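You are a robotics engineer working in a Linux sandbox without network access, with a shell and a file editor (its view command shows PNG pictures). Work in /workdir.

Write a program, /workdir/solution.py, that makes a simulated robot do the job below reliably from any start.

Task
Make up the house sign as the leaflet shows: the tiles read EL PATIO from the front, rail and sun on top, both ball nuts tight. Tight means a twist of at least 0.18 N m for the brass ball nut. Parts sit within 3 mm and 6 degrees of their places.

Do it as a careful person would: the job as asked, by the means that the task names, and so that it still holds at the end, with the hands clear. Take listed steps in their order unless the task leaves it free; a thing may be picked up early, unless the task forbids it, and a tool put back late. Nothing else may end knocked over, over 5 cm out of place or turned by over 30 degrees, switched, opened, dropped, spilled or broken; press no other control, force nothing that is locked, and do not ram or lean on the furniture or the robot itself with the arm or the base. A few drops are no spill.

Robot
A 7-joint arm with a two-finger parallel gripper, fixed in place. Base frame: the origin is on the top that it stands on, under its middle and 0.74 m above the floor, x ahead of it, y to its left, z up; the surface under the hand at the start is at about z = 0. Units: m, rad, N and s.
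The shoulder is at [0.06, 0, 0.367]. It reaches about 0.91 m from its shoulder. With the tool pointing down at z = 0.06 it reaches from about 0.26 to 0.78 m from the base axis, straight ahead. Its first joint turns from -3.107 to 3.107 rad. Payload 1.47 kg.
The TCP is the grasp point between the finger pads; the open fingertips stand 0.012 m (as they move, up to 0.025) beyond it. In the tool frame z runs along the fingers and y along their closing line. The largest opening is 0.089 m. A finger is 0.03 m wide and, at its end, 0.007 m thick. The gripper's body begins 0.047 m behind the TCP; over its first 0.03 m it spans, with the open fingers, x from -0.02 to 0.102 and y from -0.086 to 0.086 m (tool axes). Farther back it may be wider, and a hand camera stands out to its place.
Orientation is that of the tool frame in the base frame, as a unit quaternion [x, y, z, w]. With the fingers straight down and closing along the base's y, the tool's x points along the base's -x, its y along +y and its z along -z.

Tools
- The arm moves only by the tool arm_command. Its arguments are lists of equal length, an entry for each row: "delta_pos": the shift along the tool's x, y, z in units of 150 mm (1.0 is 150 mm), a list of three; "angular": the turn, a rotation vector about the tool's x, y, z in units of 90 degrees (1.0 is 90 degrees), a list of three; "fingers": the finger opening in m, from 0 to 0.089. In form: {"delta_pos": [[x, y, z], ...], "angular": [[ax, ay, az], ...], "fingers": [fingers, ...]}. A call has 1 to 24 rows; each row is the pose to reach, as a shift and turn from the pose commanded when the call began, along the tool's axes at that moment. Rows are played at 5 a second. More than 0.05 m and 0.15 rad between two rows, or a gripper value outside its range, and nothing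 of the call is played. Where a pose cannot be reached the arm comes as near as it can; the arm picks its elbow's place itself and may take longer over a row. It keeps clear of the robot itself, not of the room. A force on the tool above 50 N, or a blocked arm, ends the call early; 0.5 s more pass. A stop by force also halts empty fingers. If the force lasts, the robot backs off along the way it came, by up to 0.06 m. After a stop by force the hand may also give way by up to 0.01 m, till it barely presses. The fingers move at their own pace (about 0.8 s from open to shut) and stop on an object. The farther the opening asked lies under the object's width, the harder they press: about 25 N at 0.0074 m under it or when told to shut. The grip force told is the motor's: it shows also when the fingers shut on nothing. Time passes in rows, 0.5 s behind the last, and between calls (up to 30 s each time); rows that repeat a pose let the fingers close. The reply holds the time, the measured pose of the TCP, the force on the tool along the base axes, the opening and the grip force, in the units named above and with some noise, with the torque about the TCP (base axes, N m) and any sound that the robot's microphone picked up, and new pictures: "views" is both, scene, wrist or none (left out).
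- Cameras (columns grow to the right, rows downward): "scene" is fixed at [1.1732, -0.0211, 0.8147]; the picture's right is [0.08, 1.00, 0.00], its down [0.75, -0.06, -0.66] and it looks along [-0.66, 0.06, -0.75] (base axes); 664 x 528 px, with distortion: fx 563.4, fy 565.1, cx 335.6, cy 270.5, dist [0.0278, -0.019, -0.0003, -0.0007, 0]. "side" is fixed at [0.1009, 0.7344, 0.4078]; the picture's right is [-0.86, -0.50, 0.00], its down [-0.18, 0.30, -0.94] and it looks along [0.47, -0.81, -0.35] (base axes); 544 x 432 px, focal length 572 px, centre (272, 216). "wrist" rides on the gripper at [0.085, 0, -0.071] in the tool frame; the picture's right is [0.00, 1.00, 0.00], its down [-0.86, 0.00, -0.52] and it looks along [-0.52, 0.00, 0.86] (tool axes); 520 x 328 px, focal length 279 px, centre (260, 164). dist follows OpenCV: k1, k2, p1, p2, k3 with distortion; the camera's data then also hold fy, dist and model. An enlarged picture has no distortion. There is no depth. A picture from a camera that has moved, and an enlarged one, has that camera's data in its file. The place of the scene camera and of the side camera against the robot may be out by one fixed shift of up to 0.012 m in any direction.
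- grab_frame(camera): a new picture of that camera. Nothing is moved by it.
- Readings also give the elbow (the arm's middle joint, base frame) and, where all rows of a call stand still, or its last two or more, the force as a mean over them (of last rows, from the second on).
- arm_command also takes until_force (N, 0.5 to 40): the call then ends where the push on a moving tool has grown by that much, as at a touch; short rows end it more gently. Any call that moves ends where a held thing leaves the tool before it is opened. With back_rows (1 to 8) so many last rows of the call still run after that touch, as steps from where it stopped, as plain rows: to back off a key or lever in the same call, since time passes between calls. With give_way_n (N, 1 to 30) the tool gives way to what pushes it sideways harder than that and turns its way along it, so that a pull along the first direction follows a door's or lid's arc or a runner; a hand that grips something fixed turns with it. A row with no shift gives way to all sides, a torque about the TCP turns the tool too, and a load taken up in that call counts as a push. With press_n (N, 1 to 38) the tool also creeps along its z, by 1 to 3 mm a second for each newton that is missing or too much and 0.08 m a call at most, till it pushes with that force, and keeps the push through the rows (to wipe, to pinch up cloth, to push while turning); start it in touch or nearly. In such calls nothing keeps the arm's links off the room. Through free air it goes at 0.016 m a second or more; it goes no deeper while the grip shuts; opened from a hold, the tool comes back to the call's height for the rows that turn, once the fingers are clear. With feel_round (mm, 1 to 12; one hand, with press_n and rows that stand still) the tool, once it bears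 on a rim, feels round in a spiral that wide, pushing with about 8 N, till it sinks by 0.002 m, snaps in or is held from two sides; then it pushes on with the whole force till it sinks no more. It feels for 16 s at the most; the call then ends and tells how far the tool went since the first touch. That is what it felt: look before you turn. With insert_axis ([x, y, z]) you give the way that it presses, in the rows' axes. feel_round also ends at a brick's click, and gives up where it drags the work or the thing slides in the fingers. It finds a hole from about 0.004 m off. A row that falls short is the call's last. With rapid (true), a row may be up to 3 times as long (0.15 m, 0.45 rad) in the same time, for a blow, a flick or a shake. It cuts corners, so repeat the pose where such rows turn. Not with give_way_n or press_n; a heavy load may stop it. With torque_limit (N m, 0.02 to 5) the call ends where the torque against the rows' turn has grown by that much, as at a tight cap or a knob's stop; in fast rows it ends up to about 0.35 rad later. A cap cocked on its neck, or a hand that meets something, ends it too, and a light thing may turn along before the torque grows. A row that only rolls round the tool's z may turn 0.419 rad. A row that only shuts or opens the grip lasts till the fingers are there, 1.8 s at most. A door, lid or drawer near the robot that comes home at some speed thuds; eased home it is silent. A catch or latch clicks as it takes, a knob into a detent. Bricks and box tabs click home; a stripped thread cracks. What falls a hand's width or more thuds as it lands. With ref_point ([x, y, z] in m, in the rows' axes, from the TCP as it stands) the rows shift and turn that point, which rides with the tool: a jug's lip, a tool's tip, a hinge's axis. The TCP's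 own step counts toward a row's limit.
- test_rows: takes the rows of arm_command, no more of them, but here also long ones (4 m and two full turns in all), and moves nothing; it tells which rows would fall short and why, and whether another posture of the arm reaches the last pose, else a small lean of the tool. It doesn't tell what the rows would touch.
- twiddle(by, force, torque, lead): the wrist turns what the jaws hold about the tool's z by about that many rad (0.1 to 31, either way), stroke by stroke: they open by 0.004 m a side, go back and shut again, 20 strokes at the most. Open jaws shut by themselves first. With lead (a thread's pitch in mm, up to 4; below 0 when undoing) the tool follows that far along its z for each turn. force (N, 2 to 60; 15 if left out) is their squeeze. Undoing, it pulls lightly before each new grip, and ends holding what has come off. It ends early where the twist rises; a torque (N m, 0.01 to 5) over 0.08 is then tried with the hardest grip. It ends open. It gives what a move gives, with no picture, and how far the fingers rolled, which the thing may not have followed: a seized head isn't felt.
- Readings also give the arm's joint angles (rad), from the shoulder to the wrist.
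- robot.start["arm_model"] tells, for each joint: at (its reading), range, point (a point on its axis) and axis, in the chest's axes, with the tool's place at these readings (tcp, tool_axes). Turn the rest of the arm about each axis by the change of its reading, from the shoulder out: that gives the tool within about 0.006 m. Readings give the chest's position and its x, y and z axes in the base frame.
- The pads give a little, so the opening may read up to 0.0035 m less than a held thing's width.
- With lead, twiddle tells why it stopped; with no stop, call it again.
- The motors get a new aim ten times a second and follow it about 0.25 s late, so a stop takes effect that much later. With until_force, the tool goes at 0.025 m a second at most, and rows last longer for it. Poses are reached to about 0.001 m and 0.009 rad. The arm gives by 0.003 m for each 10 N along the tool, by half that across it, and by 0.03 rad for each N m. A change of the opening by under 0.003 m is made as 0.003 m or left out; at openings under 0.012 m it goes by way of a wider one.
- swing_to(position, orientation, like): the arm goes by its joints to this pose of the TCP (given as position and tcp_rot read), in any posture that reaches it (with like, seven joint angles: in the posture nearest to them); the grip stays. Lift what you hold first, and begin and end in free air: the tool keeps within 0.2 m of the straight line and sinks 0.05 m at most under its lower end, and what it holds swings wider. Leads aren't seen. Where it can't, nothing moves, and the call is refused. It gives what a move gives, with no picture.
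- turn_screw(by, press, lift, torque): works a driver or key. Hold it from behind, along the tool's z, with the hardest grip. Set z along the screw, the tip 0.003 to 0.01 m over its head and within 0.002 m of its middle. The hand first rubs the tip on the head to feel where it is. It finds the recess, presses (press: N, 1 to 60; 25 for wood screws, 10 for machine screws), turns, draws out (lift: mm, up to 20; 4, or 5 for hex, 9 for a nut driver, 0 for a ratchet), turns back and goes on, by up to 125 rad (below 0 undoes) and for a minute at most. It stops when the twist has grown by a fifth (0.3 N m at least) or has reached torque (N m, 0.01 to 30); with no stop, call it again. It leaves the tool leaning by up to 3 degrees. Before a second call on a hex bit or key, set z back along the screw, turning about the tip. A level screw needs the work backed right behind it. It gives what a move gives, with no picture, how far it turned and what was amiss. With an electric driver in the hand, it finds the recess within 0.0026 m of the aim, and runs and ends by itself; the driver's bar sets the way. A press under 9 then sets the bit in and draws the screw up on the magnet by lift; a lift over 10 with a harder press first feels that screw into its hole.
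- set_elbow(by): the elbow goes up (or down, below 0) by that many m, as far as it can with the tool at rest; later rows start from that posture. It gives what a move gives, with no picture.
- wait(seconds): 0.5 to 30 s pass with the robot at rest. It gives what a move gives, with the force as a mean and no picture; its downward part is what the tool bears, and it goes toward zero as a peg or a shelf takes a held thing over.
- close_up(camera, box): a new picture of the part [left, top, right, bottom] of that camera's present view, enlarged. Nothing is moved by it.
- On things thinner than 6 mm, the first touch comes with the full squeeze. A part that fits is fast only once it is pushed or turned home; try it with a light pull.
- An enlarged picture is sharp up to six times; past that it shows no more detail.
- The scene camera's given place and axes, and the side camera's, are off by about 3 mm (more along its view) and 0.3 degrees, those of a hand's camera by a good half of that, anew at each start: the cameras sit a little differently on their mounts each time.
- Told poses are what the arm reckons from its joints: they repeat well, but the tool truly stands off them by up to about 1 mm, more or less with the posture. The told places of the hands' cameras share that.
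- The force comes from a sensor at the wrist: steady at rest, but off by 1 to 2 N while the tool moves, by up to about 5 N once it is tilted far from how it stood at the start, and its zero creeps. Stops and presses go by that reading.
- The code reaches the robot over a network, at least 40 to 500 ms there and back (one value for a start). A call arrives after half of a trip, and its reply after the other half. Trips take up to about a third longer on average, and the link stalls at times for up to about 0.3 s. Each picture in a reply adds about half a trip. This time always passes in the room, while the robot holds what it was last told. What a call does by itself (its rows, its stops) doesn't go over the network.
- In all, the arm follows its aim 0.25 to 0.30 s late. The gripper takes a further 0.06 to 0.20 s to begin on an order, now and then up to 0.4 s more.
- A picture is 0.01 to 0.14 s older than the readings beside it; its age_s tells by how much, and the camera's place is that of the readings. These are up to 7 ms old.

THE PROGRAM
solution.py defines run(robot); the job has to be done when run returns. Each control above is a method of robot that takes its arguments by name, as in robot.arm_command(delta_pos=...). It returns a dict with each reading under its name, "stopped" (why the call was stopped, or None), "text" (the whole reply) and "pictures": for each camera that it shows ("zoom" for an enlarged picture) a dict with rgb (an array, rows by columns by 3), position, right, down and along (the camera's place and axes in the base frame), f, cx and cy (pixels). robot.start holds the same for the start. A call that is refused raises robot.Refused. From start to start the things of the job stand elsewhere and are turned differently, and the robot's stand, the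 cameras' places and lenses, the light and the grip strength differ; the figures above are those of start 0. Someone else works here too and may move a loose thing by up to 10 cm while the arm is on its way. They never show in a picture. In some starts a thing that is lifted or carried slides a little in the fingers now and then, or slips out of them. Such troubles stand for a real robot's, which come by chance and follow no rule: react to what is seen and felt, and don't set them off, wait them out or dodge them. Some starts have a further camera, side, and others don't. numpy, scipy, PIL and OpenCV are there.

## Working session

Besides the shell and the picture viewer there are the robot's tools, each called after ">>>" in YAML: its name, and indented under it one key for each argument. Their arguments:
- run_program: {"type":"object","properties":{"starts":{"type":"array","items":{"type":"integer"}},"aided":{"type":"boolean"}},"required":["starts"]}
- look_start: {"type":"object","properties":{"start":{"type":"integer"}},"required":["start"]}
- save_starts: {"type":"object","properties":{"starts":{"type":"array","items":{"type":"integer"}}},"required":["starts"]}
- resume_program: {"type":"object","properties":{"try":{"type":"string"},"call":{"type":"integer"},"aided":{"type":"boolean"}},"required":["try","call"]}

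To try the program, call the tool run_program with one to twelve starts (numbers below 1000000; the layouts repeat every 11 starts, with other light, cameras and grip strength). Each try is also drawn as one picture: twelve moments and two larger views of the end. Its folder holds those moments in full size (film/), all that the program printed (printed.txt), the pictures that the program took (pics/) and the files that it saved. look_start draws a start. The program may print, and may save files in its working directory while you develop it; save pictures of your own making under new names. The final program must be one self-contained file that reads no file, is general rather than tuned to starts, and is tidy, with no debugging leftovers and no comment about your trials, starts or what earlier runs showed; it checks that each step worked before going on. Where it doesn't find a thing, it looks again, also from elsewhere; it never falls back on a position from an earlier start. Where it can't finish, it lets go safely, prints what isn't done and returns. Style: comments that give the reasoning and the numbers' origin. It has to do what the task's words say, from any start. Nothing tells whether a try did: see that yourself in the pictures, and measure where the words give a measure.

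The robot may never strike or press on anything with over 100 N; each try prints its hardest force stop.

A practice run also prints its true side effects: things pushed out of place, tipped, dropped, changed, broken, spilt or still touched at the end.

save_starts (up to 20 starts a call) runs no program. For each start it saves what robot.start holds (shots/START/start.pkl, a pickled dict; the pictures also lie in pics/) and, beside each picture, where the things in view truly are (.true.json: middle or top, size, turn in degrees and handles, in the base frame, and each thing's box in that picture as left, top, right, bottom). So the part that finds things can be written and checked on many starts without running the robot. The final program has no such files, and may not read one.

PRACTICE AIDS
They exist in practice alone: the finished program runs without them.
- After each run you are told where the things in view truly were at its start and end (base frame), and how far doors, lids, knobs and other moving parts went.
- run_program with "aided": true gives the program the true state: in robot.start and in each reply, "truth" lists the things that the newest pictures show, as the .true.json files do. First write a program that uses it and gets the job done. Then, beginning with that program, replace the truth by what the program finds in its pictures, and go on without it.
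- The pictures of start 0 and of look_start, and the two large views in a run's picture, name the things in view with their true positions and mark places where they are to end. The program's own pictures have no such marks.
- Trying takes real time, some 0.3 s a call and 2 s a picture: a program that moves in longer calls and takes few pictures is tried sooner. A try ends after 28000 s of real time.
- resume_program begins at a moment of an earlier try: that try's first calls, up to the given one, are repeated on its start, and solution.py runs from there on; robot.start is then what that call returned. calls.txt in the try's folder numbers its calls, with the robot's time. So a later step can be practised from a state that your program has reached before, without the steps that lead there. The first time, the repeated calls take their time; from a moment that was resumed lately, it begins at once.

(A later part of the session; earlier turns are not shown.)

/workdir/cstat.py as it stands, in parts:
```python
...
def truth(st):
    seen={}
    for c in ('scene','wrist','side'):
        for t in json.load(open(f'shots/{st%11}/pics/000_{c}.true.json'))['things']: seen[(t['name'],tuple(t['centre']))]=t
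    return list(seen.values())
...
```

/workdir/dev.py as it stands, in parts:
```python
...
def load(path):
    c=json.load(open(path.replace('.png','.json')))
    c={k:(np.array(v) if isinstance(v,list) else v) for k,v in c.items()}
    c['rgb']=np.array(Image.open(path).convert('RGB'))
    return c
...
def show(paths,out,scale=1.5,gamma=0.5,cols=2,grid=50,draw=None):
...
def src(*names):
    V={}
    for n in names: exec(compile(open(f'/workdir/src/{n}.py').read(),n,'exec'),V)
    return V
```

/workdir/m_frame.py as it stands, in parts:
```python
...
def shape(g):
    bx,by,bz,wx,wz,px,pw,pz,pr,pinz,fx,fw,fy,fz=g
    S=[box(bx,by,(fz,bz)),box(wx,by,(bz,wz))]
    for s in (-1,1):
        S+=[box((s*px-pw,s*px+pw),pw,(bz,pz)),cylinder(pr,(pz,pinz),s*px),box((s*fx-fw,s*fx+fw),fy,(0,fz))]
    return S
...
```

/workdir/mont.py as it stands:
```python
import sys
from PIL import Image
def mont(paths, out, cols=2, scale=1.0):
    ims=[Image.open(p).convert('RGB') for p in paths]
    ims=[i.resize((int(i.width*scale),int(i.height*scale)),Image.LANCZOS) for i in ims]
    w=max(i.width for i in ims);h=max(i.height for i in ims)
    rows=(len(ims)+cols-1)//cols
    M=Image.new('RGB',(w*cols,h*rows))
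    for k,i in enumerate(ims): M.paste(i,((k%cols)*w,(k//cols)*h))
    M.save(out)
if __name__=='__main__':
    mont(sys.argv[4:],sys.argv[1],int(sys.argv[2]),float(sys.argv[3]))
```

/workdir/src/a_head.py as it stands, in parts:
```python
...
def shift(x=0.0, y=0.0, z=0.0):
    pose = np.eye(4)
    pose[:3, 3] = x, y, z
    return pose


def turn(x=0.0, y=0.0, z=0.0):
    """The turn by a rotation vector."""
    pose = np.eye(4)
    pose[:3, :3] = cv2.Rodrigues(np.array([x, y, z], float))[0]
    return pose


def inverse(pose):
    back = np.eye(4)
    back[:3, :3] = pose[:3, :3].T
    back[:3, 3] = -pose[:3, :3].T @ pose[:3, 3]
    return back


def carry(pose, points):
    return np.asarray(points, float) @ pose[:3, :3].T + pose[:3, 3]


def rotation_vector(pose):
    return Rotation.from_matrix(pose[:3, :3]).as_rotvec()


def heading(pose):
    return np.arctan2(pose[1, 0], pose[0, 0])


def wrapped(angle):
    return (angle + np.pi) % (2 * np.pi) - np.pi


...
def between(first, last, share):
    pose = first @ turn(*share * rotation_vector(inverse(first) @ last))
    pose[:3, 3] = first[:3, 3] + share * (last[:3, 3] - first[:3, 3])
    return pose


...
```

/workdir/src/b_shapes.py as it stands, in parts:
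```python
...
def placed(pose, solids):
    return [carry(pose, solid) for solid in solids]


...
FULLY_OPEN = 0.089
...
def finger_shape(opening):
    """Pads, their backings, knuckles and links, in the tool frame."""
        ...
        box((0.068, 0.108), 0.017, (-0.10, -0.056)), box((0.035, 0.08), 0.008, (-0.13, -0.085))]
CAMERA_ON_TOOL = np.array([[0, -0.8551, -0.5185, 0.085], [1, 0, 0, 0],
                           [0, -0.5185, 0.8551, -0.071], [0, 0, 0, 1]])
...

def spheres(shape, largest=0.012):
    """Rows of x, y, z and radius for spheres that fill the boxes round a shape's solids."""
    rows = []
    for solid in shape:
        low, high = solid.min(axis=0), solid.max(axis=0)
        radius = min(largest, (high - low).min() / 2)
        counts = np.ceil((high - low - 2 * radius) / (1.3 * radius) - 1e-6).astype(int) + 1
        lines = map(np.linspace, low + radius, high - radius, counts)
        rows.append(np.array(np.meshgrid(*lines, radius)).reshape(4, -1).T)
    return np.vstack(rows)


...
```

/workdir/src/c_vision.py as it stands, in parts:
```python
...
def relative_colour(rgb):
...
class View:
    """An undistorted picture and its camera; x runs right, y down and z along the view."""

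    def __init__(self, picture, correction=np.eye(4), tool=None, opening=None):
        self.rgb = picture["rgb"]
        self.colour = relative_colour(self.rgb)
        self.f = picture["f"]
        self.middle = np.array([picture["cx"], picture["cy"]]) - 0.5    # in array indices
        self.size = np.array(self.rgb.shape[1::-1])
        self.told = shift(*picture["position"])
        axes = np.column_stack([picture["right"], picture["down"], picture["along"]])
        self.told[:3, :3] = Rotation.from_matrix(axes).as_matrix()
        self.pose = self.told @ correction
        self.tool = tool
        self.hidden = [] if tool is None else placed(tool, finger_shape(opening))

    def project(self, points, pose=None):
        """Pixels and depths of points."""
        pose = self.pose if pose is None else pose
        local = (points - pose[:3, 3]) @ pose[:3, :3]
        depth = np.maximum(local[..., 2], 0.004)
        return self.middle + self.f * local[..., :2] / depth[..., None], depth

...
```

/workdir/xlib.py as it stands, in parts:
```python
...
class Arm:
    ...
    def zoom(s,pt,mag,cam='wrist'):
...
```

```bash
cd /workdir && cat dev.py kin.py xlib.py cstat.py solution.py t_search.py
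```

```text
import json, pickle, numpy as np, cv2
from PIL import Image
from scipy.spatial.transform import Rotation as Rot
np.set_printoptions(precision=4, suppress=True, linewidth=170)
def load(path):
    c=json.load(open(path.replace('.png','.json')))
    c={k:(np.array(v) if isinstance(v,list) else v) for k,v in c.items()}
    c['rgb']=np.array(Image.open(path).convert('RGB'))
    return c
def ray(c,u,v):
    x=(u-c['cx'])/c['f']; y=(v-c['cy'])/c.get('fy',c['f'])
    if 'dist' in c:
        x,y=cv2.undistortPoints(np.array([[[x,y]]],float),np.eye(3),np.array(c['dist'],float))[0,0]
    d=c['along']+x*c['right']+y*c['down']; return d/np.linalg.norm(d)
def onz(c,u,v,z):
    d=ray(c,u,v); return c['position']+d*(z-c['position'][2])/d[2]
def tri(obs):
    A=np.zeros((3,3));b=np.zeros(3)
    for c,u,v in obs:
        d=ray(c,u,v);M=np.eye(3)-np.outer(d,d);A+=M;b+=M@c['position']
    return np.linalg.solve(A,b)
def show(paths,out,scale=1.5,gamma=0.5,cols=2,grid=50,draw=None):
    ims=[]
    for k,p in enumerate(paths):
        im=np.array(Image.open(p).convert('RGB')) if isinstance(p,str) else p
        im=(255*(im/255.)**gamma).astype(np.uint8)
        im=cv2.resize(im,None,fx=scale,fy=scale,interpolation=cv2.INTER_CUBIC)
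        if grid:
            for x in range(0,int(im.shape[1]/scale),grid):
                cv2.line(im,(int(x*scale),0),(int(x*scale),8),(255,0,0),1); cv2.putText(im,str(x),(int(x*scale)+2,18),0,0.4,(255,0,0),1)
            for y in range(grid,int(im.shape[0]/scale),grid):
                cv2.line(im,(0,int(y*scale)),(8,int(y*scale)),(255,0,0),1); cv2.putText(im,str(y),(10,int(y*scale)+4),0,0.4,(255,0,0),1)
        if draw: draw(k,im)
        ims.append(im)
    h=max(i.shape[0] for i in ims);w=max(i.shape[1] for i in ims);rows=(len(ims)+cols-1)//cols
    M=np.zeros((h*rows,w*cols,3),np.uint8)
    for k,i in enumerate(ims): M[k//cols*h:k//cols*h+i.shape[0],k%cols*w:k%cols*w+i.shape[1]]=i
    Image.fromarray(M).save(out)
def overlay(V,views,solids_fn,out,scale=1.2,cols=3,gamma=0.6,blockers=()):
    def draw(k,im):
        v=views[k]; S=solids_fn(v)
        a,b,t,n=V['outline'](v,S,blockers); X=np.vstack(S); px=v.project(X[a]*(1-t)+X[b]*t)[0]
        for p in (px+0.5)*scale-0.5: cv2.circle(im,(int(p[0]*8),int(p[1]*8)),6,(255,0,255),-1,cv2.LINE_AA,3)
    show([v.rgb for v in views],out,scale,gamma,cols,0,draw)
def src(*names):
    V={}
    for n in names: exec(compile(open(f'/workdir/src/{n}.py').read(),n,'exec'),V)
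    return V
from dev import *
from xlib import down, rz
class Kin:
    def __init__(s,start):
        m=start['arm_model']; c=np.array(start['chest position'])
        s.at=np.array(m['at']); s.rng=np.array(m['range']); s.pt=np.array(m['point'])+c; s.ax=np.array(m['axis']); s.ax/=np.linalg.norm(s.ax,axis=1)[:,None]
        s.tcp=np.array(m['tcp'])+c; s.R=np.array(m['tool_axes']).T
    def fk(s,q):
        R=np.eye(3);t=np.zeros(3);P=[];A=[]
        for M,p,a in zip(Rot.from_rotvec(s.ax*(q-s.at)[:,None]).as_matrix(),s.pt,s.ax):
            P.append(R@p+t);A.append(R@a); t=t+R@(p-M@p); R=R@M
        return R@s.tcp+t,R@s.R,np.array(P),np.array(A)
    def ik(s,p,R,q=None,it=80):
        if q is None:
            az=np.arctan2(p[1],p[0]-0.06); q=np.array([az,0.4,0,1.8,0,1.0,(az-np.arctan2(R[1,0],R[0,0])+np.pi)%(2*np.pi)-np.pi])
        for i in range(it):
            pp,RR,P,A=s.fk(q)
            e=np.r_[p-pp,0.3*Rot.from_matrix(R@RR.T).as_rotvec()]
            J=np.vstack([np.cross(A,pp-P).T,0.3*A.T])
            Ji=J.T@np.linalg.inv(J@J.T+1e-4*np.eye(6))
            dq=Ji@e+(np.eye(7)-Ji@J)@(np.array([0,0,-0.3*q[2],0,0,0,0]))
            dq*=min(1,0.3/np.abs(dq).max())
            q=np.clip(q+dq,s.rng[:,0],s.rng[:,1]); q[3]=max(q[3],0.6)
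            if np.abs(dq).max()<1e-3: break
        return q,np.linalg.norm(e)
import numpy as np, pickle, time
from scipy.spatial.transform import Rotation as Rot
np.set_printoptions(precision=4, suppress=True, linewidth=170)
def rz(a): return Rot.from_rotvec([0,0,a]).as_matrix()
def down(yaw, pitch=0.0, roll=0.0):
    # tool x along yaw; pitch>0 points the fingers toward tool x
    c,s=np.cos(yaw),np.sin(yaw)
    R=np.array([[c,s,0],[s,-c,0],[0,0,-1.]])
    return R@Rot.from_rotvec([0,pitch,0]).as_matrix()@Rot.from_rotvec([roll,0,0]).as_matrix()
class Arm:
    def __init__(s,robot):
        s.r=robot; s.take(robot.start); s.f=s.last['opening']
    def take(s,d):
        s.last=d; s.p=np.array(d['position']); s.R=Rot.from_quat(d['tcp_rot']).as_matrix(); return d
    def move(s,p=None,R=None,f=None,step=0.045,hold=0,**kw):
        p=s.p if p is None else np.array(p,float); R=s.R if R is None else R
        if f is not None: s.f=f
        while True:
            dp=s.R.T@(p-s.p); dr=Rot.from_matrix(s.R.T@R).as_rotvec()
            n=max(1,int(np.ceil(max(np.linalg.norm(dp)/step,np.linalg.norm(dr)/0.14))))
            k=np.r_[np.arange(1,n+1)/n,np.ones(hold)][:24]
            d=s.take(s.r.arm_command(delta_pos=(k[:,None]*dp/0.15).tolist(),angular=(k[:,None]*dr/(np.pi/2)).tolist(),fingers=[float(min(s.f,0.089))]*len(k),**kw))
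            if n<=24 or d['stopped']: break
        print('move',p,'err',(s.p-p)*1000,Rot.from_matrix(R.T@s.R).as_rotvec(),d['stopped'],d['joint angles'],d['force'],d['opening'])
        return d
    def swing(s,p,R,like=None):
        kw={} if like is None else dict(like=list(map(float,like)))
        d=s.take(s.r.swing_to(position=list(map(float,p)),orientation=Rot.from_matrix(R).as_quat().tolist(),**kw))
        print('swing',d['text']); return d
    def zoom(s,pt,mag,cam='wrist'):
        pc=np.array([0.085,0,-0.071]); al=np.array([-0.5185,0,0.8551]); dn=np.array([-0.8551,0,-0.5185])
        q=s.R.T@(np.array(pt)-s.p)-pc
        u=260+279.2*q[1]/(q@al); v=164+279.2*(q@dn)/(q@al)
        w,h=260/mag,164/mag
        u=np.clip(u,w,520-w); v=np.clip(v,h,328-h)
        d=s.r.close_up(camera='wrist',box=[float(u-w),float(v-h),float(u+w),float(v+h)])
        print(d['text'],d['pictures']['zoom']['rgb'].shape)
        return d
from dev import *
import glob
V=src('a_head','b_shapes0','c_vision'); globals().update(V)
def truth(st):
    seen={}
    for c in ('scene','wrist','side'):
        for t in json.load(open(f'shots/{st%11}/pics/000_{c}.true.json'))['things']: seen[(t['name'],tuple(t['centre']))]=t
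    return list(seen.values())
if __name__=='__main__':
  for st in range(6):
    S={}; tabs=[]
    for f in sorted(glob.glob(f'runs/007_start{st}/pics/*wrist.png'))[1:]:
        v=View(load(f)); rgb=v.rgb.astype(np.float32)+1
        g=(rgb[...,1]>rgb[...,0]*1.1)&(rgb[...,1]>rgb[...,2]*0.95)&(rgb[...,1]>50)
        tab=np.median(rgb[g],0); tabs.append(tab.tolist()); rel=cv2.GaussianBlur(rgb,(0,0),0.8)/tab
        def add(n,P):
            px=v.project(P)[0]; ok=v.shows(px)&((px[:,1]<200)|(abs(px[:,0]-260)<90))
            if ok.any(): S.setdefault(n,[]).append(sample(rel,px[ok][None])[0])
        for t in truth(st):
            T=on_table(*t['centre'][:2],t['yaw']*DEG); n=t['name']
            if n=='top rail': add('rail',carry(T,[[x,0,0.02] for x in np.linspace(-.19,.19,20)]))
            if 'nut' in n: add('nut',carry(T,[[x,y,0.029] for x in (-.007,0,.007) for y in (-.007,0,.007)]))
            if 'sun' in n: add('sun',carry(T,[[x,0,z] for x in (-.007,0,.007) for z in (.04,.05)]))
            if n[-4:]=='tile': add('clay',carry(T,[[x,0,0.087] for x in (-.007,0,.007)]))
            if n=='letter a tile': add('wood',carry(T,[[x,0.04,0.012] for x in (-.05,0,.05)]))
            if n=='top rail': add('table',carry(T,[[x,y,0.0] for x in np.linspace(-.1,.1,5) for y in (-.03,.03)]))
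    print(st,np.array(tabs).astype(int).tolist())
    for n,a in sorted(S.items()):
        a=np.vstack(a); F=np.c_[a[:,1],np.log(a[:,0]/a[:,1]),np.log(a[:,2]/a[:,1])]
        print('  ',n.ljust(6),'G',np.percentile(F[:,0],[10,50,90]).round(2),'r',np.percentile(F[:,1],[10,50,90]).round(2),'b',np.percentile(F[:,2],[10,50,90]).round(2))
import numpy as np, pickle, time
from scipy.spatial.transform import Rotation as Rot
np.set_printoptions(precision=4, suppress=True, linewidth=170)
def rz(a): return Rot.from_rotvec([0,0,a]).as_matrix()
def down(yaw, pitch=0.0, roll=0.0):
    # tool x along yaw; pitch>0 points the fingers toward tool x
    c,s=np.cos(yaw),np.sin(yaw)
    R=np.array([[c,s,0],[s,-c,0],[0,0,-1.]])
    return R@Rot.from_rotvec([0,pitch,0]).as_matrix()@Rot.from_rotvec([roll,0,0]).as_matrix()
class Arm:
    def __init__(s,robot):
        s.r=robot; s.take(robot.start); s.f=s.last['opening']
    def take(s,d):
        s.last=d; s.p=np.array(d['position']); s.R=Rot.from_quat(d['tcp_rot']).as_matrix(); return d
    def move(s,p=None,R=None,f=None,step=0.045,hold=0,**kw):
        p=s.p if p is None else np.array(p,float); R=s.R if R is None else R
        if f is not None: s.f=f
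        while True:
            dp=s.R.T@(p-s.p); dr=Rot.from_matrix(s.R.T@R).as_rotvec()
            n=max(1,int(np.ceil(max(np.linalg.norm(dp)/step,np.linalg.norm(dr)/0.14))))
            k=np.r_[np.arange(1,n+1)/n,np.ones(hold)][:24]
            d=s.take(s.r.arm_command(delta_pos=(k[:,None]*dp/0.15).tolist(),angular=(k[:,None]*dr/(np.pi/2)).tolist(),fingers=[float(min(s.f,0.089))]*len(k),**kw))
            if n<=24 or d['stopped']: break
        print('move',p,'err',(s.p-p)*1000,Rot.from_matrix(R.T@s.R).as_rotvec(),d['stopped'],d['joint angles'],d['force'],d['opening'])
        return d
    def swing(s,p,R,like=None):
        kw={} if like is None else dict(like=list(map(float,like)))
        d=s.take(s.r.swing_to(position=list(map(float,p)),orientation=Rot.from_matrix(R).as_quat().tolist(),**kw))
        print('swing',d['text']); return d
    def zoom(s,pt,mag,cam='wrist'):
        pc=np.array([0.085,0,-0.071]); al=np.array([-0.5185,0,0.8551]); dn=np.array([-0.8551,0,-0.5185])
        q=s.R.T@(np.array(pt)-s.p)-pc
        u=260+279.2*q[1]/(q@al); v=164+279.2*(q@dn)/(q@al)
        w,h=260/mag,164/mag
        u=np.clip(u,w,520-w); v=np.clip(v,h,328-h)
        d=s.r.close_up(camera='wrist',box=[float(u-w),float(v-h),float(u+w),float(v+h)])
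        print(d['text'],d['pictures']['zoom']['rgb'].shape)
        return d
class Kin:
    def __init__(s,start):
        m=start['arm_model']; c=np.array(start['chest position'])
        s.at=np.array(m['at']); s.rng=np.array(m['range']); s.pt=np.array(m['point'])+c; s.ax=np.array(m['axis']); s.ax/=np.linalg.norm(s.ax,axis=1)[:,None]
        s.tcp=np.array(m['tcp'])+c; s.R=np.array(m['tool_axes']).T
    def fk(s,q):
        R=np.eye(3);t=np.zeros(3);P=[];A=[]
        for M,p,a in zip(Rot.from_rotvec(s.ax*(q-s.at)[:,None]).as_matrix(),s.pt,s.ax):
            P.append(R@p+t);A.append(R@a); t=t+R@(p-M@p); R=R@M
        return R@s.tcp+t,R@s.R,np.array(P),np.array(A)
    def ik(s,p,R,q=None,it=80):
        if q is None:
            az=np.arctan2(p[1],p[0]-0.06); q=np.array([az,0.4,0,1.8,0,1.0,(az-np.arctan2(R[1,0],R[0,0])+np.pi)%(2*np.pi)-np.pi])
        for i in range(it):
            pp,RR,P,A=s.fk(q)
            e=np.r_[p-pp,0.3*Rot.from_matrix(R@RR.T).as_rotvec()]
            J=np.vstack([np.cross(A,pp-P).T,0.3*A.T])
            Ji=J.T@np.linalg.inv(J@J.T+1e-4*np.eye(6))
            dq=Ji@e+(np.eye(7)-Ji@J)@(np.array([0,0,-0.3*q[2],0,0,0,0]))
            dq*=min(1,0.3/np.abs(dq).max())
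            q=np.clip(q+dq,s.rng[:,0],s.rng[:,1]); q[3]=max(q[3],0.6)
            if np.abs(dq).max()<1e-3: break
        return q,np.linalg.norm(e)
def run(robot):
    a=Arm(robot); D=np.radians; K=Kin(robot.start)
    a.move(a.p*[1,1,0]+[0,0,0.40])
    stops=[(0.36,45,22),(0.62,25,31),(0.66,-8,31),(0.64,-38,31),(0.40,-30,22),(0.38,8,22)]
    for r,az,pitch in stops:
        p=np.array([0.06+r*np.cos(D(az)),r*np.sin(D(az)),0.39]); R=down(D(az),D(pitch))
        q,e=K.ik(p,R)
        d=a.take(robot.swing_to(position=p.tolist(),orientation=Rot.from_matrix(R).as_quat().tolist(),like=q.tolist()))
        print(d['t'],e.round(4),q,d['joint angles'],(a.p-p)*1000,d['stopped'])
        robot.grab_frame(camera='wrist')
from dev import *
import glob,time,sys
V=src('a_head','b_shapes','c_vision','c_search'); globals().update(V)
from cstat import truth
globals().update(V)
def wv(f,opening=0.089):
    c=load(f); v=View(c); return View(c,np.eye(4),v.told@inverse(CAMERA_ON_TOOL),opening)
def rep(n,sc,p,ag,st,key):
    T=min([t for t in truth(st) if key in t['name']] or [dict(centre=[0,0,0],yaw=0)],key=lambda t:np.hypot(*(np.array(t['centre'][:2])-p[:2,3])))
    return f"{n} s{sc:.2f} a{ag:.2f} d{((p[:2,3]-T['centre'][:2])*1000).round(0)} {heading(p)/DEG:.0f}/{T['yaw']}"
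if __name__=='__main__':
 for st in range(6):
    t0=time.time()
    views=[wv(f) for f in sorted(glob.glob(f'runs/007_start{st}/pics/*wrist.png'))[1:]]
    REG=((0.1,0.95),(-0.65,0.55)); half=np.arange(0,180,2.5)*DEG; full=np.arange(0,360,5)*DEG
    known=list(PLINTH[:1]); out=[]
    (sc,p),=search(views,LEAFLET_PLAN,REG,full,known); p,ag=fit_on_table(views,LEAFLET_BOARD,p,paper,0.025,known); out.append(rep('leaf',sc,p,ag,st,'leaflet')); known+=placed(p,LEAFLET_BOARD)
    (sc,p),=search(views,FRAME_PLAN,REG,half,known); p,ag=fit_on_table(views,FRAME,p,sombre,0.012,known); out.append(f'frame s{sc:.2f} a{ag:.2f} {p[:2,3]} {heading(p)/DEG:.1f}'); known+=placed(p,FRAME)
    (sc,p),=search(views,RAIL_PLAN,REG,half,known); p,ag=fit_on_table(views,RAIL,p,sombre,0.012,known); out.append(rep('rail',sc,p,ag,st,'rail')); known+=placed(p,RAIL)
    for sc,p in search(views,TILE_STAND_PLAN,REG,full,known,3):
        tl=[carry(p@s,TILE[0]) for s in SLOTS]
        p,ag=fit_on_table(views,TILE_STAND,p,sombre,0.012,known+tl); out.append(rep('stand',sc,p@SLOTS[1],ag,st,'tile')); 
        if sc>0.6: known+=placed(p,TILE_STAND)+[carry(p@s,TILE[0]) for s in SLOTS]
    for sc,p in search(views,SUN_PLAN,REG,full[:36],known,2):
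        p,ag=fit_on_table(views,SUN_STAND,p,sombre,0.008,known+placed(p@SUN_SLOT,SUN),0.3); out.append(rep('sun',sc,p,ag,st,'sun'))
        if sc>0.5: known+=placed(p,SUN_STAND)+placed(p@SUN_SLOT,SUN)
    for sc,p in search(views,NUT_PLAN,REG,[0],known,3):
        p,ag=fit_on_table(views,NUT,p,brass,0.008,known); out.append(rep('nut',sc,p,ag,st,'nut'))
    print(st,round(time.time()-t0),' | '.join(out))
 vs=[views[0],wv('runs/004_start0/pics/022_wrist.png',0.0196),wv('runs/004_start0/pics/027_wrist.png',0.0)]
 H=[v.hidden for v in vs]
 for v,h in zip(vs,H): v.h=h; v.hidden=[]
 overlay(V,vs,lambda v:v.h,'pics/m1.png',1.0)
```

View /workdir/start0/pics/000_scene.png

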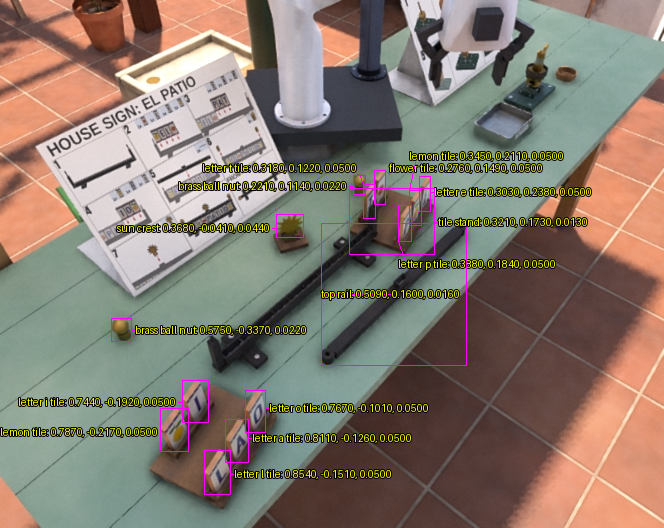

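```bash
cd /workdir && python3 mont.py pics/m1.png 3 1.0 runs/007_start0/pics/00[1-9]*wrist.png runs/007_start0/pics/01*wrist.png; ls runs/007_start0/pics; python3 -c "
from cstat import *
for t in truth(0): print(t)
import pickle
s=pickle.load(open('shots/0/start.pkl','rb'))
print(s.keys()); print(s['arm_model']); print(s['text'])
"; nproc; free -g
```

```text
000_scene.json
000_scene.png
000_side.json
000_side.png
000_wrist.json
000_wrist.png
003_wrist.json
003_wrist.png
006_wrist.json
006_wrist.png
008_wrist.json
008_wrist.png
010_wrist.json
010_wrist.png
013_wrist.json
013_wrist.png
015_wrist.json
015_wrist.png
{'name': 'lemon tile', 'centre': [0.787, -0.217, 0.05], 'size': [0.035, 0.008, 0.075], 'yaw': 150.0, 'tilt': 0, 'foot_top_z': [0.012, 0.087], 'box': [213, 162, 223, 194]}
{'name': 'letter e tile', 'centre': [0.303, 0.238, 0.05], 'size': [0.035, 0.008, 0.075], 'yaw': 147.0, 'tilt': 0, 'foot_top_z': [0.012, 0.087], 'box': [328, 312, 354, 380]}
{'name': 'letter l tile', 'centre': [0.854, -0.151, 0.05], 'size': [0.035, 0.008, 0.075], 'yaw': 150.0, 'tilt': 0, 'foot_top_z': [0.012, 0.087], 'box': [168, 165, 178, 198]}
{'name': 'flower tile', 'centre': [0.276, 0.149, 0.05], 'size': [0.035, 0.008, 0.075], 'yaw': 147.0, 'tilt': 0, 'foot_top_z': [0.012, 0.087], 'box': [379, 285, 407, 346]}
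{'name': 'letter p tile', 'centre': [0.388, 0.184, 0.05], 'size': [0.035, 0.008, 0.075], 'yaw': 147.0, 'tilt': 0, 'foot_top_z': [0.012, 0.087], 'box': [286, 276, 306, 335]}
{'name': 'letter a tile', 'centre': [0.811, -0.126, 0.05], 'size': [0.035, 0.008, 0.075], 'yaw': 150.0, 'tilt': 0, 'foot_top_z': [0.012, 0.087], 'box': [177, 170, 188, 205]}
{'name': 'letter t tile', 'centre': [0.318, 0.122, 0.05], 'size': [0.035, 0.008, 0.075], 'yaw': 147.0, 'tilt': 0, 'foot_top_z': [0.012, 0.087], 'box': [356, 269, 380, 326]}
{'name': 'letter i tile', 'centre': [0.744, -0.192, 0.05], 'size': [0.035, 0.008, 0.075], 'yaw': 150.0, 'tilt': 0, 'foot_top_z': [0.012, 0.087], 'box': [223, 167, 234, 201]}
{'name': 'letter o tile', 'centre': [0.767, -0.101, 0.05], 'size': [0.035, 0.008, 0.075], 'yaw': 150.0, 'tilt': 0, 'foot_top_z': [0.012, 0.087], 'box': [186, 176, 198, 212]}
{'name': 'lemon tile', 'centre': [0.345, 0.211, 0.05], 'size': [0.035, 0.008, 0.075], 'yaw': 147.0, 'tilt': 0, 'foot_top_z': [0.012, 0.087], 'box': [306, 293, 329, 355]}
{'name': 'top rail', 'centre': [0.509, 0.16, 0.016], 'size': [0.43, 0.022, 0.032], 'yaw': 134.0, 'tilt': 0, 'foot_top_z': [0.0, 0.032], 'box': [199, 241, 268, 410]}
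{'name': 'sun crest', 'centre': [0.368, -0.041, 0.044], 'size': [0.054, 0.006, 0.063], 'yaw': 107.0, 'tilt': 0, 'foot_top_z': [0.012, 0.075], 'box': [372, 232, 378, 267]}
{'name': 'brass ball nut', 'centre': [0.575, -0.337, 0.022], 'size': [0.028, 0.028, 0.043], 'yaw': 173.0, 'tilt': 0, 'foot_top_z': [0.0, 0.043], 'box': [326, 184, 339, 205]}
{'name': 'brass ball nut', 'centre': [0.221, 0.114, 0.022], 'size': [0.028, 0.028, 0.043], 'yaw': 166.0, 'tilt': 0, 'foot_top_z': [0.0, 0.043], 'box': [433, 322, 457, 359]}
{'name': 'tile stand', 'centre': [0.321, 0.173, 0.013], 'size': [0.156, 0.126, 0.026], 'yaw': 147.0, 'tilt': 0, 'foot_top_z': [0.0, 0.026], 'box': [273, 307, 430, 406]}
dict_keys(['stopped', 'text', 't', 'position', 'tcp_rot', 'force', 'ft_torque', 'opening', 'grip_force', 'joint angles', 'elbow', 'chest position', 'chest axes', 'pictures', 'arm_model'])
{'at': [0.69063, -0.20926, -0.03316, 2.15391, -0.00855, 1.19747, -2.47994], 'range': [[-3.05433, 3.05433], [-2.02458, 2.05949], [-3.05433, 3.05433], [-0.05236, 3.15905], [-3.05433, 3.05433], [-1.65806, 3.10669], [-3.05433, 3.05433]], 'point': [[0.06, 0.0, 0.0], [0.06, 0.0, 0.0], [0.0131, -0.0388, 0.2866], [0.0538, -0.0074, 0.2975], [0.3282, 0.2052, 0.2446], [0.3282, 0.2052, 0.2446], [0.3882, 0.2518, 0.1475]], 'axis': [[0.0, 0.0, 1.0], [-0.637, 0.7709, 0.0], [-0.1601, -0.1323, 0.9782], [-0.6116, 0.7911, 0.0069], [0.7349, 0.5714, -0.3653], [-0.6141, 0.7892, -0.0011], [0.0001, -0.0013, -1.0]], 'slides': [False, False, False, False, False, False, False], 'tcp': [0.3882, 0.2516, -0.0023], 'tool_axes': [[-1.0, 0.0004, -0.0001], [0.0003, 1.0, -0.0013], [0.0001, -0.0013, -1.0]]}
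t: 0.0
position: [0.3883, 0.2516, 0.3648]
tcp_rot: [0.0, 1.0, -0.001, 0.0]
force: [0.0, 0.0, 0.0]
ft_torque: [0.0, 0.0, 0.0]
opening: 0.0888
grip_force: 0.0
joint angles: [0.691, -0.209, -0.033, 2.154, -0.009, 1.197, -2.48]
elbow: [0.0539, -0.007, 0.6649]
chest position: [-0.0001, -0.0, 0.3671]
chest axes: [[1.0, 0.0, 0.0], [0.0, 1.0, 0.0], [0.0, 0.0, 1.0]]
2
               total        used        free      shared  buff/cache   available
Mem:               3           0           3           0           0           3
Swap:              0           0           0
```

View /workdir/pics/m1.png

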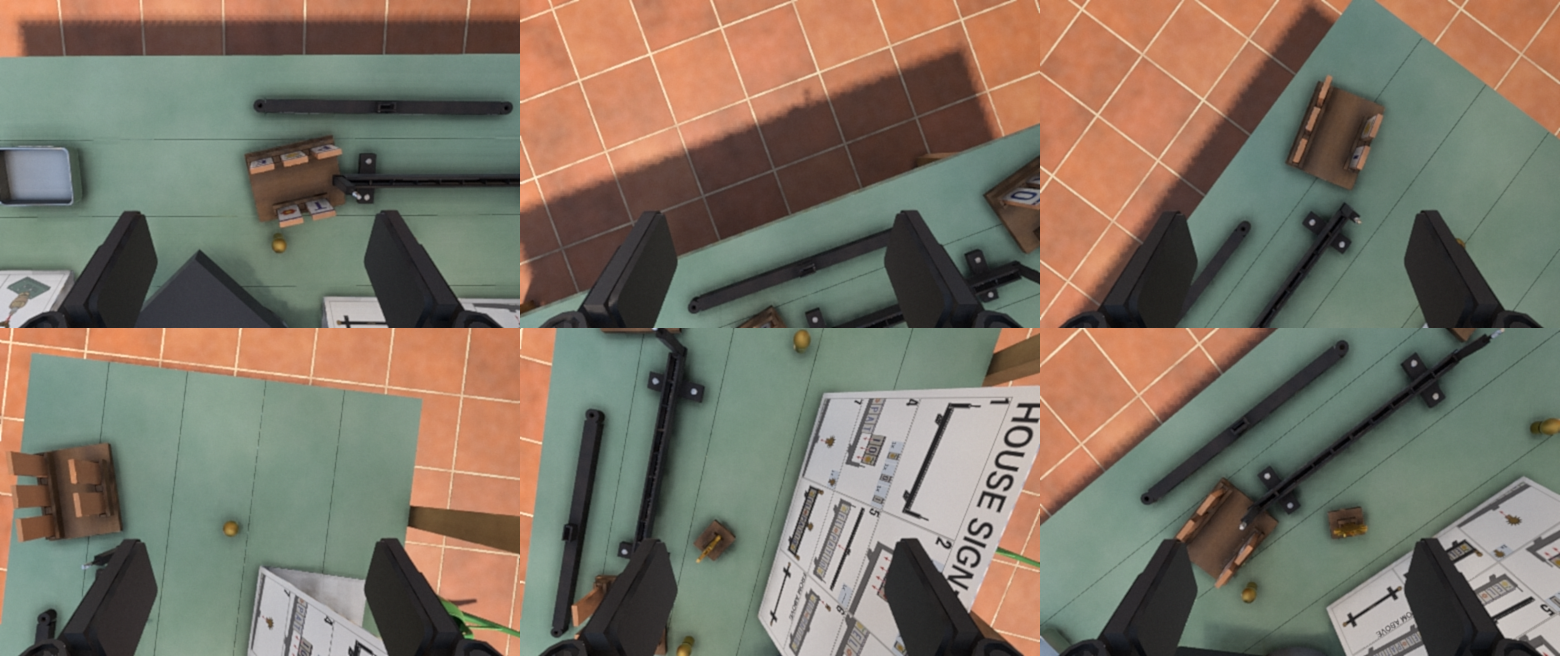

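```bash
cd /workdir && python3 -c "
from dev import *
V=src('a_head','b_shapes'); globals().update(V)
for st in range(11):
    s=pickle.load(open(f'shots/{st}/start.pkl','rb'))
    p=s['pictures']['wrist']; m=s['arm_model']
    T=shift(*s['position']); T[:3,:3]=np.array(m['tool_axes']).T
    C=shift(*p['position']); C[:3,:3]=np.column_stack([p['right'],p['down'],p['along']])
    M=inverse(T)@C
    print(st,M[:3,3],M[:3,2],p['f'],p['cx'],p['cy'],p['rgb'].shape,s['chest position'],s['position'],list(p.keys()) if st==0 else '')
"; cat runs/004_start0/pics/022_wrist.json; ls runs/006_start0/pics | head -30; cat runs/006_start0/pics/*zoom.json | head -40
```

```text
0 [ 0.0847 -0.     -0.0702] [-0.5184  0.0007  0.8552] 279.2 260.0 164.0 (328, 520, 3) [-0.0001, -0.0, 0.3671] [0.3883, 0.2516, 0.3648] ['position', 'right', 'down', 'along', 'f', 'cx', 'cy', 'age_s', 'rgb']
1 [ 0.0857 -0.0007 -0.0703] [-0.5173 -0.0001  0.8558] 279.2 260.0 164.0 (328, 520, 3) [-0.0001, 0.0, 0.3669] [0.3677, -0.2811, 0.3774] 
2 [ 0.0845 -0.0001 -0.0705] [-0.5174 -0.0016  0.8558] 279.2 260.0 164.0 (328, 520, 3) [-0.0, 0.0001, 0.3672] [0.2479, -0.2573, 0.3658] 
3 [ 0.0846 -0.0001 -0.0703] [-0.5171 -0.001   0.8559] 279.2 260.0 164.0 (328, 520, 3) [0.0001, -0.0001, 0.3668] [0.4485, 0.1146, 0.3222] 
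4 [ 0.0845  0.0006 -0.0703] [-0.5176 -0.0011  0.8556] 279.2 260.0 164.0 (328, 520, 3) [0.0, 0.0001, 0.367] [0.4435, 0.1324, 0.316] 
5 [ 0.0853  0.0001 -0.0707] [-0.5171 -0.0001  0.856 ] 279.2 260.0 164.0 (328, 520, 3) [0.0002, -0.0001, 0.3669] [0.3974, -0.2373, 0.3616] 
6 [ 0.0854 -0.0002 -0.0702] [-0.5179 -0.0004  0.8554] 279.2 260.0 164.0 (328, 520, 3) [-0.0001, -0.0, 0.367] [0.4512, -0.1019, 0.326] 
7 [ 0.0849  0.001  -0.0702] [-0.5171  0.0017  0.8559] 279.2 260.0 164.0 (328, 520, 3) [-0.0001, -0.0001, 0.367] [0.3648, -0.2653, 0.3323] 
8 [ 0.0849 -0.0006 -0.07  ] [-0.5158 -0.0011  0.8567] 279.2 260.0 164.0 (328, 520, 3) [-0.0001, -0.0001, 0.3673] [0.4454, -0.1264, 0.3378] 
9 [ 0.0846 -0.0003 -0.0705] [-0.518  -0.0002  0.8553] 279.2 260.0 164.0 (328, 520, 3) [0.0001, 0.0, 0.3669] [0.4145, 0.337, 0.3833] 
10 [ 0.0852  0.0006 -0.0703] [-0.5169 -0.0009  0.856 ] 279.2 260.0 164.0 (328, 520, 3) [0.0, -0.0, 0.3669] [0.4624, -0.0263, 0.3129] 
{"position": [0.6336, 0.0851, 0.1851], "right": [0.7025, -0.7117, -0.0005], "down": [-0.4947, -0.4889, 0.7184], "along": [-0.5115, -0.5046, -0.6956], "f": 279.2, "cx": 260.0, "cy": 164.0, "age_s": 0.031}000_scene.json
000_scene.png
000_side.json
000_side.png
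000_wrist.json
000_wrist.png
004_zoom.json
004_zoom.png
005_zoom.json
005_zoom.png
007_zoom.json
007_zoom.png
010_zoom.json
010_zoom.png
013_zoom.json
013_zoom.png
016_zoom.json
016_zoom.png
020_zoom.json
020_zoom.png
023_zoom.json
023_zoom.png
027_zoom.json
027_zoom.png
030_zoom.json
030_zoom.png
032_zoom.json
032_zoom.png
037_zoom.json
037_zoom.png
{"position": [0.1009, 0.7344, 0.4078], "right": [-0.8635, -0.5043, 0.0], "down": [-0.1754, 0.3003, -0.9376], "along": [0.4728, -0.8096, -0.3478], "f": 968.8, "cx": 262.3, "cy": 310.9, "age_s": 0.05}{"position": [0.1009, 0.7344, 0.4078], "right": [-0.8635, -0.5043, 0.0], "down": [-0.1754, 0.3003, -0.9376], "along": [0.4728, -0.8096, -0.3478], "f": 2533.8, "cx": 247.6, "cy": 157.7, "age_s": 0.06}{"position": [0.1009, 0.7344, 0.4078], "right": [-0.8635, -0.5043, 0.0], "down": [-0.1754, 0.3003, -0.9376], "along": [0.4728, -0.8096, -0.3478], "f": 968.8, "cx": 262.3, "cy": 310.9, "age_s": 0.068}{"position": [0.1009, 0.7344, 0.4078], "right": [-0.8635, -0.5043, 0.0], "down": [-0.1754, 0.3003, -0.9376], "along": [0.4728, -0.8096, -0.3478], "f": 968.8, "cx": 262.3, "cy": 310.9, "age_s": 0.065}{"position": [0.419, 0.3217, 0.2292], "right": [0.8405, -0.5418, 0.0013], "down": [-0.3413, -0.5275, 0.778], "along": [-0.4208, -0.6543, -0.6283], "f": 446.7, "cx": 262.9, "cy": 227.5, "age_s": 0.024}{"position": [0.3704, 0.1411, 0.292], "right": [-0.5443, -0.8389, -0.0034], "down": [-0.7847, 0.5077, 0.3557], "along": [-0.2966, 0.1963, -0.9346], "f": 446.7, "cx": 259.7, "cy": 226.6, "age_s": 0.033}{"position": [0.5162, 0.1534, 0.1996], "right": [-0.7179, -0.6961, -0.0], "down": [-0.6835, 0.7049, 0.1899], "along": [-0.1321, 0.1363, -0.9818], "f": 1116.8, "cx": 261.6, "cy": 320.4, "age_s": 0.032}{"position": [0.6073, 0.2542, 0.1214], "right": [0.6928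, -0.7212, -0.0002], "down": [-0.348, -0.3345, 0.8757], "along": [-0.6316, -0.6066, -0.4828], "f": 1116.8, "cx": 259.6, "cy": 322.8, "age_s": 0.018}{"position": [0.7485, 0.1079, 0.1098], "right": [0.6979, -0.7162, 0.0], "down": [-0.3456, -0.3368, 0.8758], "along": [-0.6272, -0.6113, -0.4826], "f": 1116.8, "cx": 257.2, "cy": 316.4, "age_s": 0.031}{"position": [0.6579, 0.0057, 0.1994], "right": [-0.7204, -0.6935, -0.0055], "down": [-0.6817, 0.7065, 0.1899], "along": [-0.1278, 0.1406, -0.9818], "f": 1116.8, "cx": 257.6, "cy": 322.8, "age_s": 0.02}{"position": [0.7247, -0.0615, 0.1686], "right": [-0.718, -0.696, 0.0026], "down": [-0.5244, 0.5435, 0.6554], "along": [-0.4575, 0.4693, -0.7553], "f": 1116.8, "cx": 263.2, "cy": 315.2, "age_s": 0.036}{"position": [0.5471, 0.0128, 0.206], "right": [0.2883, -0.9576, -0.0034], "down": [-0.5322, -0.1632, 0.8307], "along": [-0.7959, -0.2377, -0.5568], "f": 976.3, "cx": 257.7, "cy": 302.8, "age_s": 0.037}{"position": [0.3607, -0.0139, 0.2367], "right": [0.9561, 0.293, 0.0012], "down": [0.2808, -0.9177, 0.281], "along": [0.0834, -0.2683, -0.9597], "f": 976.3, "cx": 261.6, "cy": 306.3, "age_s": 0.035}{"position": [0.7093, -0.3131, 0.1403], "right": [0.1738, -0.9848, -0.0058], "down": [-0.5436, -0.101, 0.8333], "along": [-0.8212, -0.1417, -0.5529], "f": 1116.8, "cx": 252.8, "cy": 315.6, "age_s": 0.035}{"position": [0.6932, -0.1993, 0.2952], "right": [-0.7084, -0.7058, 0.0001], "down": [-0.6324, 0.6349, 0.4438], "along": [-0.3133, 0.3143, -0.8961], "f": 558.4, "cx": 257.4, "cy": 242.8, "age_s": 0.022}{"position": [0.7361, -0.0357, 0.2654], "right": [0.7074, -0.7068, 0.0021], "down": [-0.5345, -0.5331, 0.6558], "along": [-0.4624, -0.4651, -0.7549], "f": 558.4, "cx": 260.8, "cy": 242.4, "age_s": 0.03}{"position": [0.5949, -0.2404, 0.2878], "right":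 [-0.9397, 0.3421, 0.002], "down": [0.2937, 0.8037, 0.5174], "along": [0.1755, 0.4868, -0.8557], "f": 558.4, "cx": 262.6, "cy": 241.0, "age_s": 0.021}{"position": [0.4681, 0.0287, 0.2954], "right": [-0.7032, -0.711, -0.0009], "down": [-0.6379, 0.6303, 0.4424], "along": [-0.314, 0.3117, -0.8968], "f": 558.4, "cx": 258.0, "cy": 243.8, "age_s": 0.037}{"position": [0.5111, 0.1913, 0.2653], "right": [0.707, -0.7072, -0.0004], "down": [-0.5339, -0.534, 0.6555], "along": [-0.4639, -0.4632, -0.7551], "f": 558.4, "cx": 260.2, "cy": 242.8, "age_s": 0.036}{"position": [0.3328, 0.1637, 0.2877], "right": [0.7191, 0.695, 0.0016], "down": [0.5953, -0.6171, 0.5147], "along": [0.3587, -0.3692, -0.8574], "f": 558.4, "cx": 259.8, "cy": 241.0, "age_s": 0.044}
```

```bash
cd /workdir && cat > src/d_arm.py <<'EOF'
# --------------------------------------------------------------------------------------
# The arm
# --------------------------------------------------------------------------------------

def pose_from(position, axes):
    pose = shift(*position)
    pose[:3, :3] = Rotation.from_matrix(np.column_stack(axes)).as_matrix()
    return pose


def camera_pose(picture):
    return pose_from(picture["position"], [picture["right"], picture["down"], picture["along"]])


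class Kinematics:
    """The robot's model of its arm, used to tell beforehand what it reaches and where it passes."""

    def __init__(self, start):
        model, chest = start["arm_model"], np.array(start["chest position"])
        self.reference = np.array(model["at"])
        self.lowest, self.highest = np.array(model["range"]).T + [[0.12], [-0.12]]
        self.lowest[3] = 0.65          # the elbow is straight at 0.4, and the tool sluggish near that
        self.points = np.array(model["point"]) + chest
        self.axes = np.array(model["axis"]) / np.linalg.norm(model["axis"], axis=1)[:, None]
        self.tool = pose_from(model["tcp"] + chest, model["tool_axes"])

    def forward(self, joints):
        """The tool's pose, and a point and the axis of each joint."""
        pose, points, axes = np.eye(4), [], []
        for point, axis, angle in zip(self.points, self.axes, joints - self.reference):
            points.append(carry(pose, point))
            axes.append(pose[:3, :3] @ axis)
            step = turn(*axis * angle)
            step[:3, 3] = point - step[:3, :3] @ point
            pose = pose @ step
        return pose @ self.tool, np.array(points), np.array(axes)

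    def azimuth(self, point):
        return np.arctan2(*(point - self.points[0])[1::-1])

    def solve(self, goal, joints=None):
        """Joints for a tool pose, with the elbow on top; None where it is out of reach."""
        if joints is None:
            azimuth = self.azimuth(carry(goal, [0, 0, -0.25]))      # of the wrist
            joints = np.array([azimuth, 0.4, 0, 1.8, 0, 1.0, wrapped(azimuth - heading(goal))])
        for _ in range(40):        # damped Newton steps; a radian counts as 0.3 m
            pose, points, axes = self.forward(joints)
            miss = np.append(goal[:3, 3] - pose[:3, 3], 0.3 * rotation_vector(goal @ inverse(pose)))
            slope = np.vstack([np.cross(axes, pose[:3, 3] - points).T, 0.3 * axes.T])
            back = slope.T @ np.linalg.inv(slope @ slope.T + 1e-4 * np.eye(6))
            step = back @ miss - (np.eye(7) - back @ slope)[2] * 0.5 * joints[2]
            before = joints
            joints = np.clip(joints + step * 0.3 / max(0.3, np.abs(step).max()), self.lowest, self.highest)
            if np.abs(joints - before).max() < 2e-3:
                break
        return joints if np.linalg.norm(miss) < 0.0005 else None

    def limb_spheres(self, joints):
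        """Generous spheres round the wrist and the forearm."""
        _, points, axes = self.forward(joints)
        middles = [points[5] - back * axes[4] for back in np.arange(0, 0.35, 0.04)]
        middles += [points[6] - back * axes[6] for back in (0.04, 0.08)]
        return np.column_stack([middles, np.full(len(middles), 0.065)])


class Hand:
    """Moves the tool and the fingers, and takes pictures with the hand camera."""

    def __init__(self, robot):
        self.robot = robot
        self.arm = Kinematics(robot.start)
        self.note(robot.start)
        self.aim, self.fingers = self.pose, min(self.opening, FULLY_OPEN)
        self.picture = robot.start["pictures"]["wrist"]
        self.mount = inverse(self.arm.tool) @ camera_pose(self.picture)
        self.correction = np.eye(4)

    def note(self, reply):
        self.pose = pose_from(reply["position"], Rotation.from_quat(reply["tcp_rot"]).as_matrix().T)
        self.joints, self.opening = np.array(reply["joint angles"]), reply["opening"]
        self.force, self.torque = np.array(reply["force"]), np.array(reply["ft_torque"])
        return reply

    def rows(self, poses, **options):
        """Play poses as rows; returns why the call was stopped, or None.

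        Rows count from the pose last commanded, which is not told. It is tracked here and
        drawn a little toward the measured pose, which scatters round it by half a millimetre.
        """
        steps = [inverse(self.aim) @ pose for pose in poses]
        reply = self.note(self.robot.arm_command(
            delta_pos=[(step[:3, 3] / 0.15).tolist() for step in steps],
            angular=[(rotation_vector(step) / (90 * DEG)).tolist() for step in steps],
            fingers=[float(self.fingers)] * len(steps), **options))
        strayed = reply["stopped"] or gap(poses[-1], self.pose)[0] > 0.003
        self.aim = self.pose if strayed else between(poses[-1], self.pose, 0.3)
        return reply["stopped"]

    def move(self, goal, step=0.03, **options):
        """Go straight to a pose in rows of that length; returns why it was stopped, or None."""
        distance, angle = gap(self.aim, goal)
        count = int(max(distance / step, angle / 0.1)) + 1
        poses = [between(self.aim, goal, share) for share in np.linspace(0, 1, count + 1)[1:]]
        for first in range(0, count, 24):
            stopped = self.rows(poses[first:first + 24], **options)
            if stopped:
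                return stopped
        return None

    def swing(self, goal, joints):
        reply = self.robot.swing_to(position=goal[:3, 3].tolist(), like=joints.tolist(),
                                    orientation=Rotation.from_matrix(goal[:3, :3]).as_quat().tolist())
        self.note(reply)
        self.aim = self.pose
        return reply["stopped"]

    def set_fingers(self, opening):
        self.fingers = opening
        self.rows([self.aim] * 2)

    def rest(self):
        self.note(self.robot.wait(seconds=0.5))

    def look(self, point=None, zoom=1):
        """A picture, enlarged round a point if asked."""
        self.rest()
        if zoom == 1:
            picture = self.robot.grab_frame(camera="wrist")["pictures"]["wrist"]
        else:
            size = np.array(self.picture["rgb"].shape[1::-1])
            local = carry(inverse(self.pose @ self.mount), point)
            half = size / 2 / zoom
            middle = np.clip(size / 2 + self.picture["f"] * local[:2] / local[2], half, size - half)
            box = np.append(middle - half, middle + half).tolist()
            picture = self.robot.close_up(camera="wrist", box=box)["pictures"]["zoom"]
        told = camera_pose(picture)
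        return View(picture, told, self.correction, told @ inverse(self.mount), self.opening)
EOF
python3 - <<'EOF'
import re
p='/workdir/src/c_vision.py'; s=open(p).read()
old=s[s.index("    def __init__(self, picture, correction=np.eye(4)"):s.index("    def project(")]
new='''    def __init__(self, picture, told, correction, tool, opening):
        self.rgb = picture["rgb"]
        self.colour = relative_colour(self.rgb)
        self.f = picture["f"]
        self.middle = np.array([picture["cx"], picture["cy"]]) - 0.5    # in array indices
        self.size = np.array(self.rgb.shape[1::-1])
        self.told, self.pose, self.tool = told, told @ correction, tool
        self.hidden = placed(tool, finger_shape(opening))

'''
s=s.replace(old,new); open(p,'w').write(s)
p='/workdir/src/b_shapes.py'; s=open(p).read()
old=s[s.index("CAMERA_ON_TOOL = "):s.index("def spheres(")]
s=s.replace(old,"\n\n"); open(p,'w').write(s)
EOF
sed -n '/^HAND/,/^class Thing/p' src/b_shapes.py; ls runs/004_start0/pics runs/005_start0/pics | tr '\n' ' '
```

```text
HAND = [box(0.026, 0.053, (-0.085, -0.047)), box(0.034, 0.053, (-0.125, -0.085)),
        box(0.041, 0.058, (-0.19, -0.125)), box((-0.06, -0.03), 0.018, (-0.125, -0.075)),
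        box((0.068, 0.108), 0.017, (-0.10, -0.056)), box((0.035, 0.08), 0.008, (-0.13, -0.085))]


def spheres(shape, largest=0.012):
    """Rows of x, y, z and radius for spheres that fill the boxes round a shape's solids."""
    rows = []
    for solid in shape:
        low, high = solid.min(axis=0), solid.max(axis=0)
        radius = min(largest, (high - low).min() / 2)
        counts = np.ceil((high - low - 2 * radius) / (1.3 * radius) - 1e-6).astype(int) + 1
        lines = map(np.linspace, low + radius, high - radius, counts)
        rows.append(np.array(np.meshgrid(*lines, radius)).reshape(4, -1).T)
    return np.vstack(rows)


class Thing:
runs/004_start0/pics: 000_scene.json 000_scene.png 000_side.json 000_side.png 000_wrist.json 000_wrist.png 004_wrist.json 004_wrist.png 007_wrist.json 007_wrist.png 008_zoom.json 008_zoom.png 010_wrist.json 010_wrist.png 012_zoom.json 012_zoom.png 017_wrist.json 017_wrist.png 018_zoom.json 018_zoom.png 019_zoom.json 019_zoom.png 022_wrist.json 022_wrist.png 023_zoom.json 023_zoom.png 024_side.json 024_side.png 027_wrist.json 027_wrist.png 028_side.json 028_side.png  runs/005_start0/pics: 000_scene.json 000_scene.png 000_side.json 000_side.png 000_wrist.json 000_wrist.png 
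```

```bash
cd /workdir && python3 -c "
from dev import *
import glob
fs=sorted(glob.glob('runs/006_start0/pics/*zoom.png'))
show([fs[i] for i in (4,5,6,11,12,13,14,10,19)],'pics/m1.png',1.0,0.7,3,0)
"
```

```text
(no output)
```

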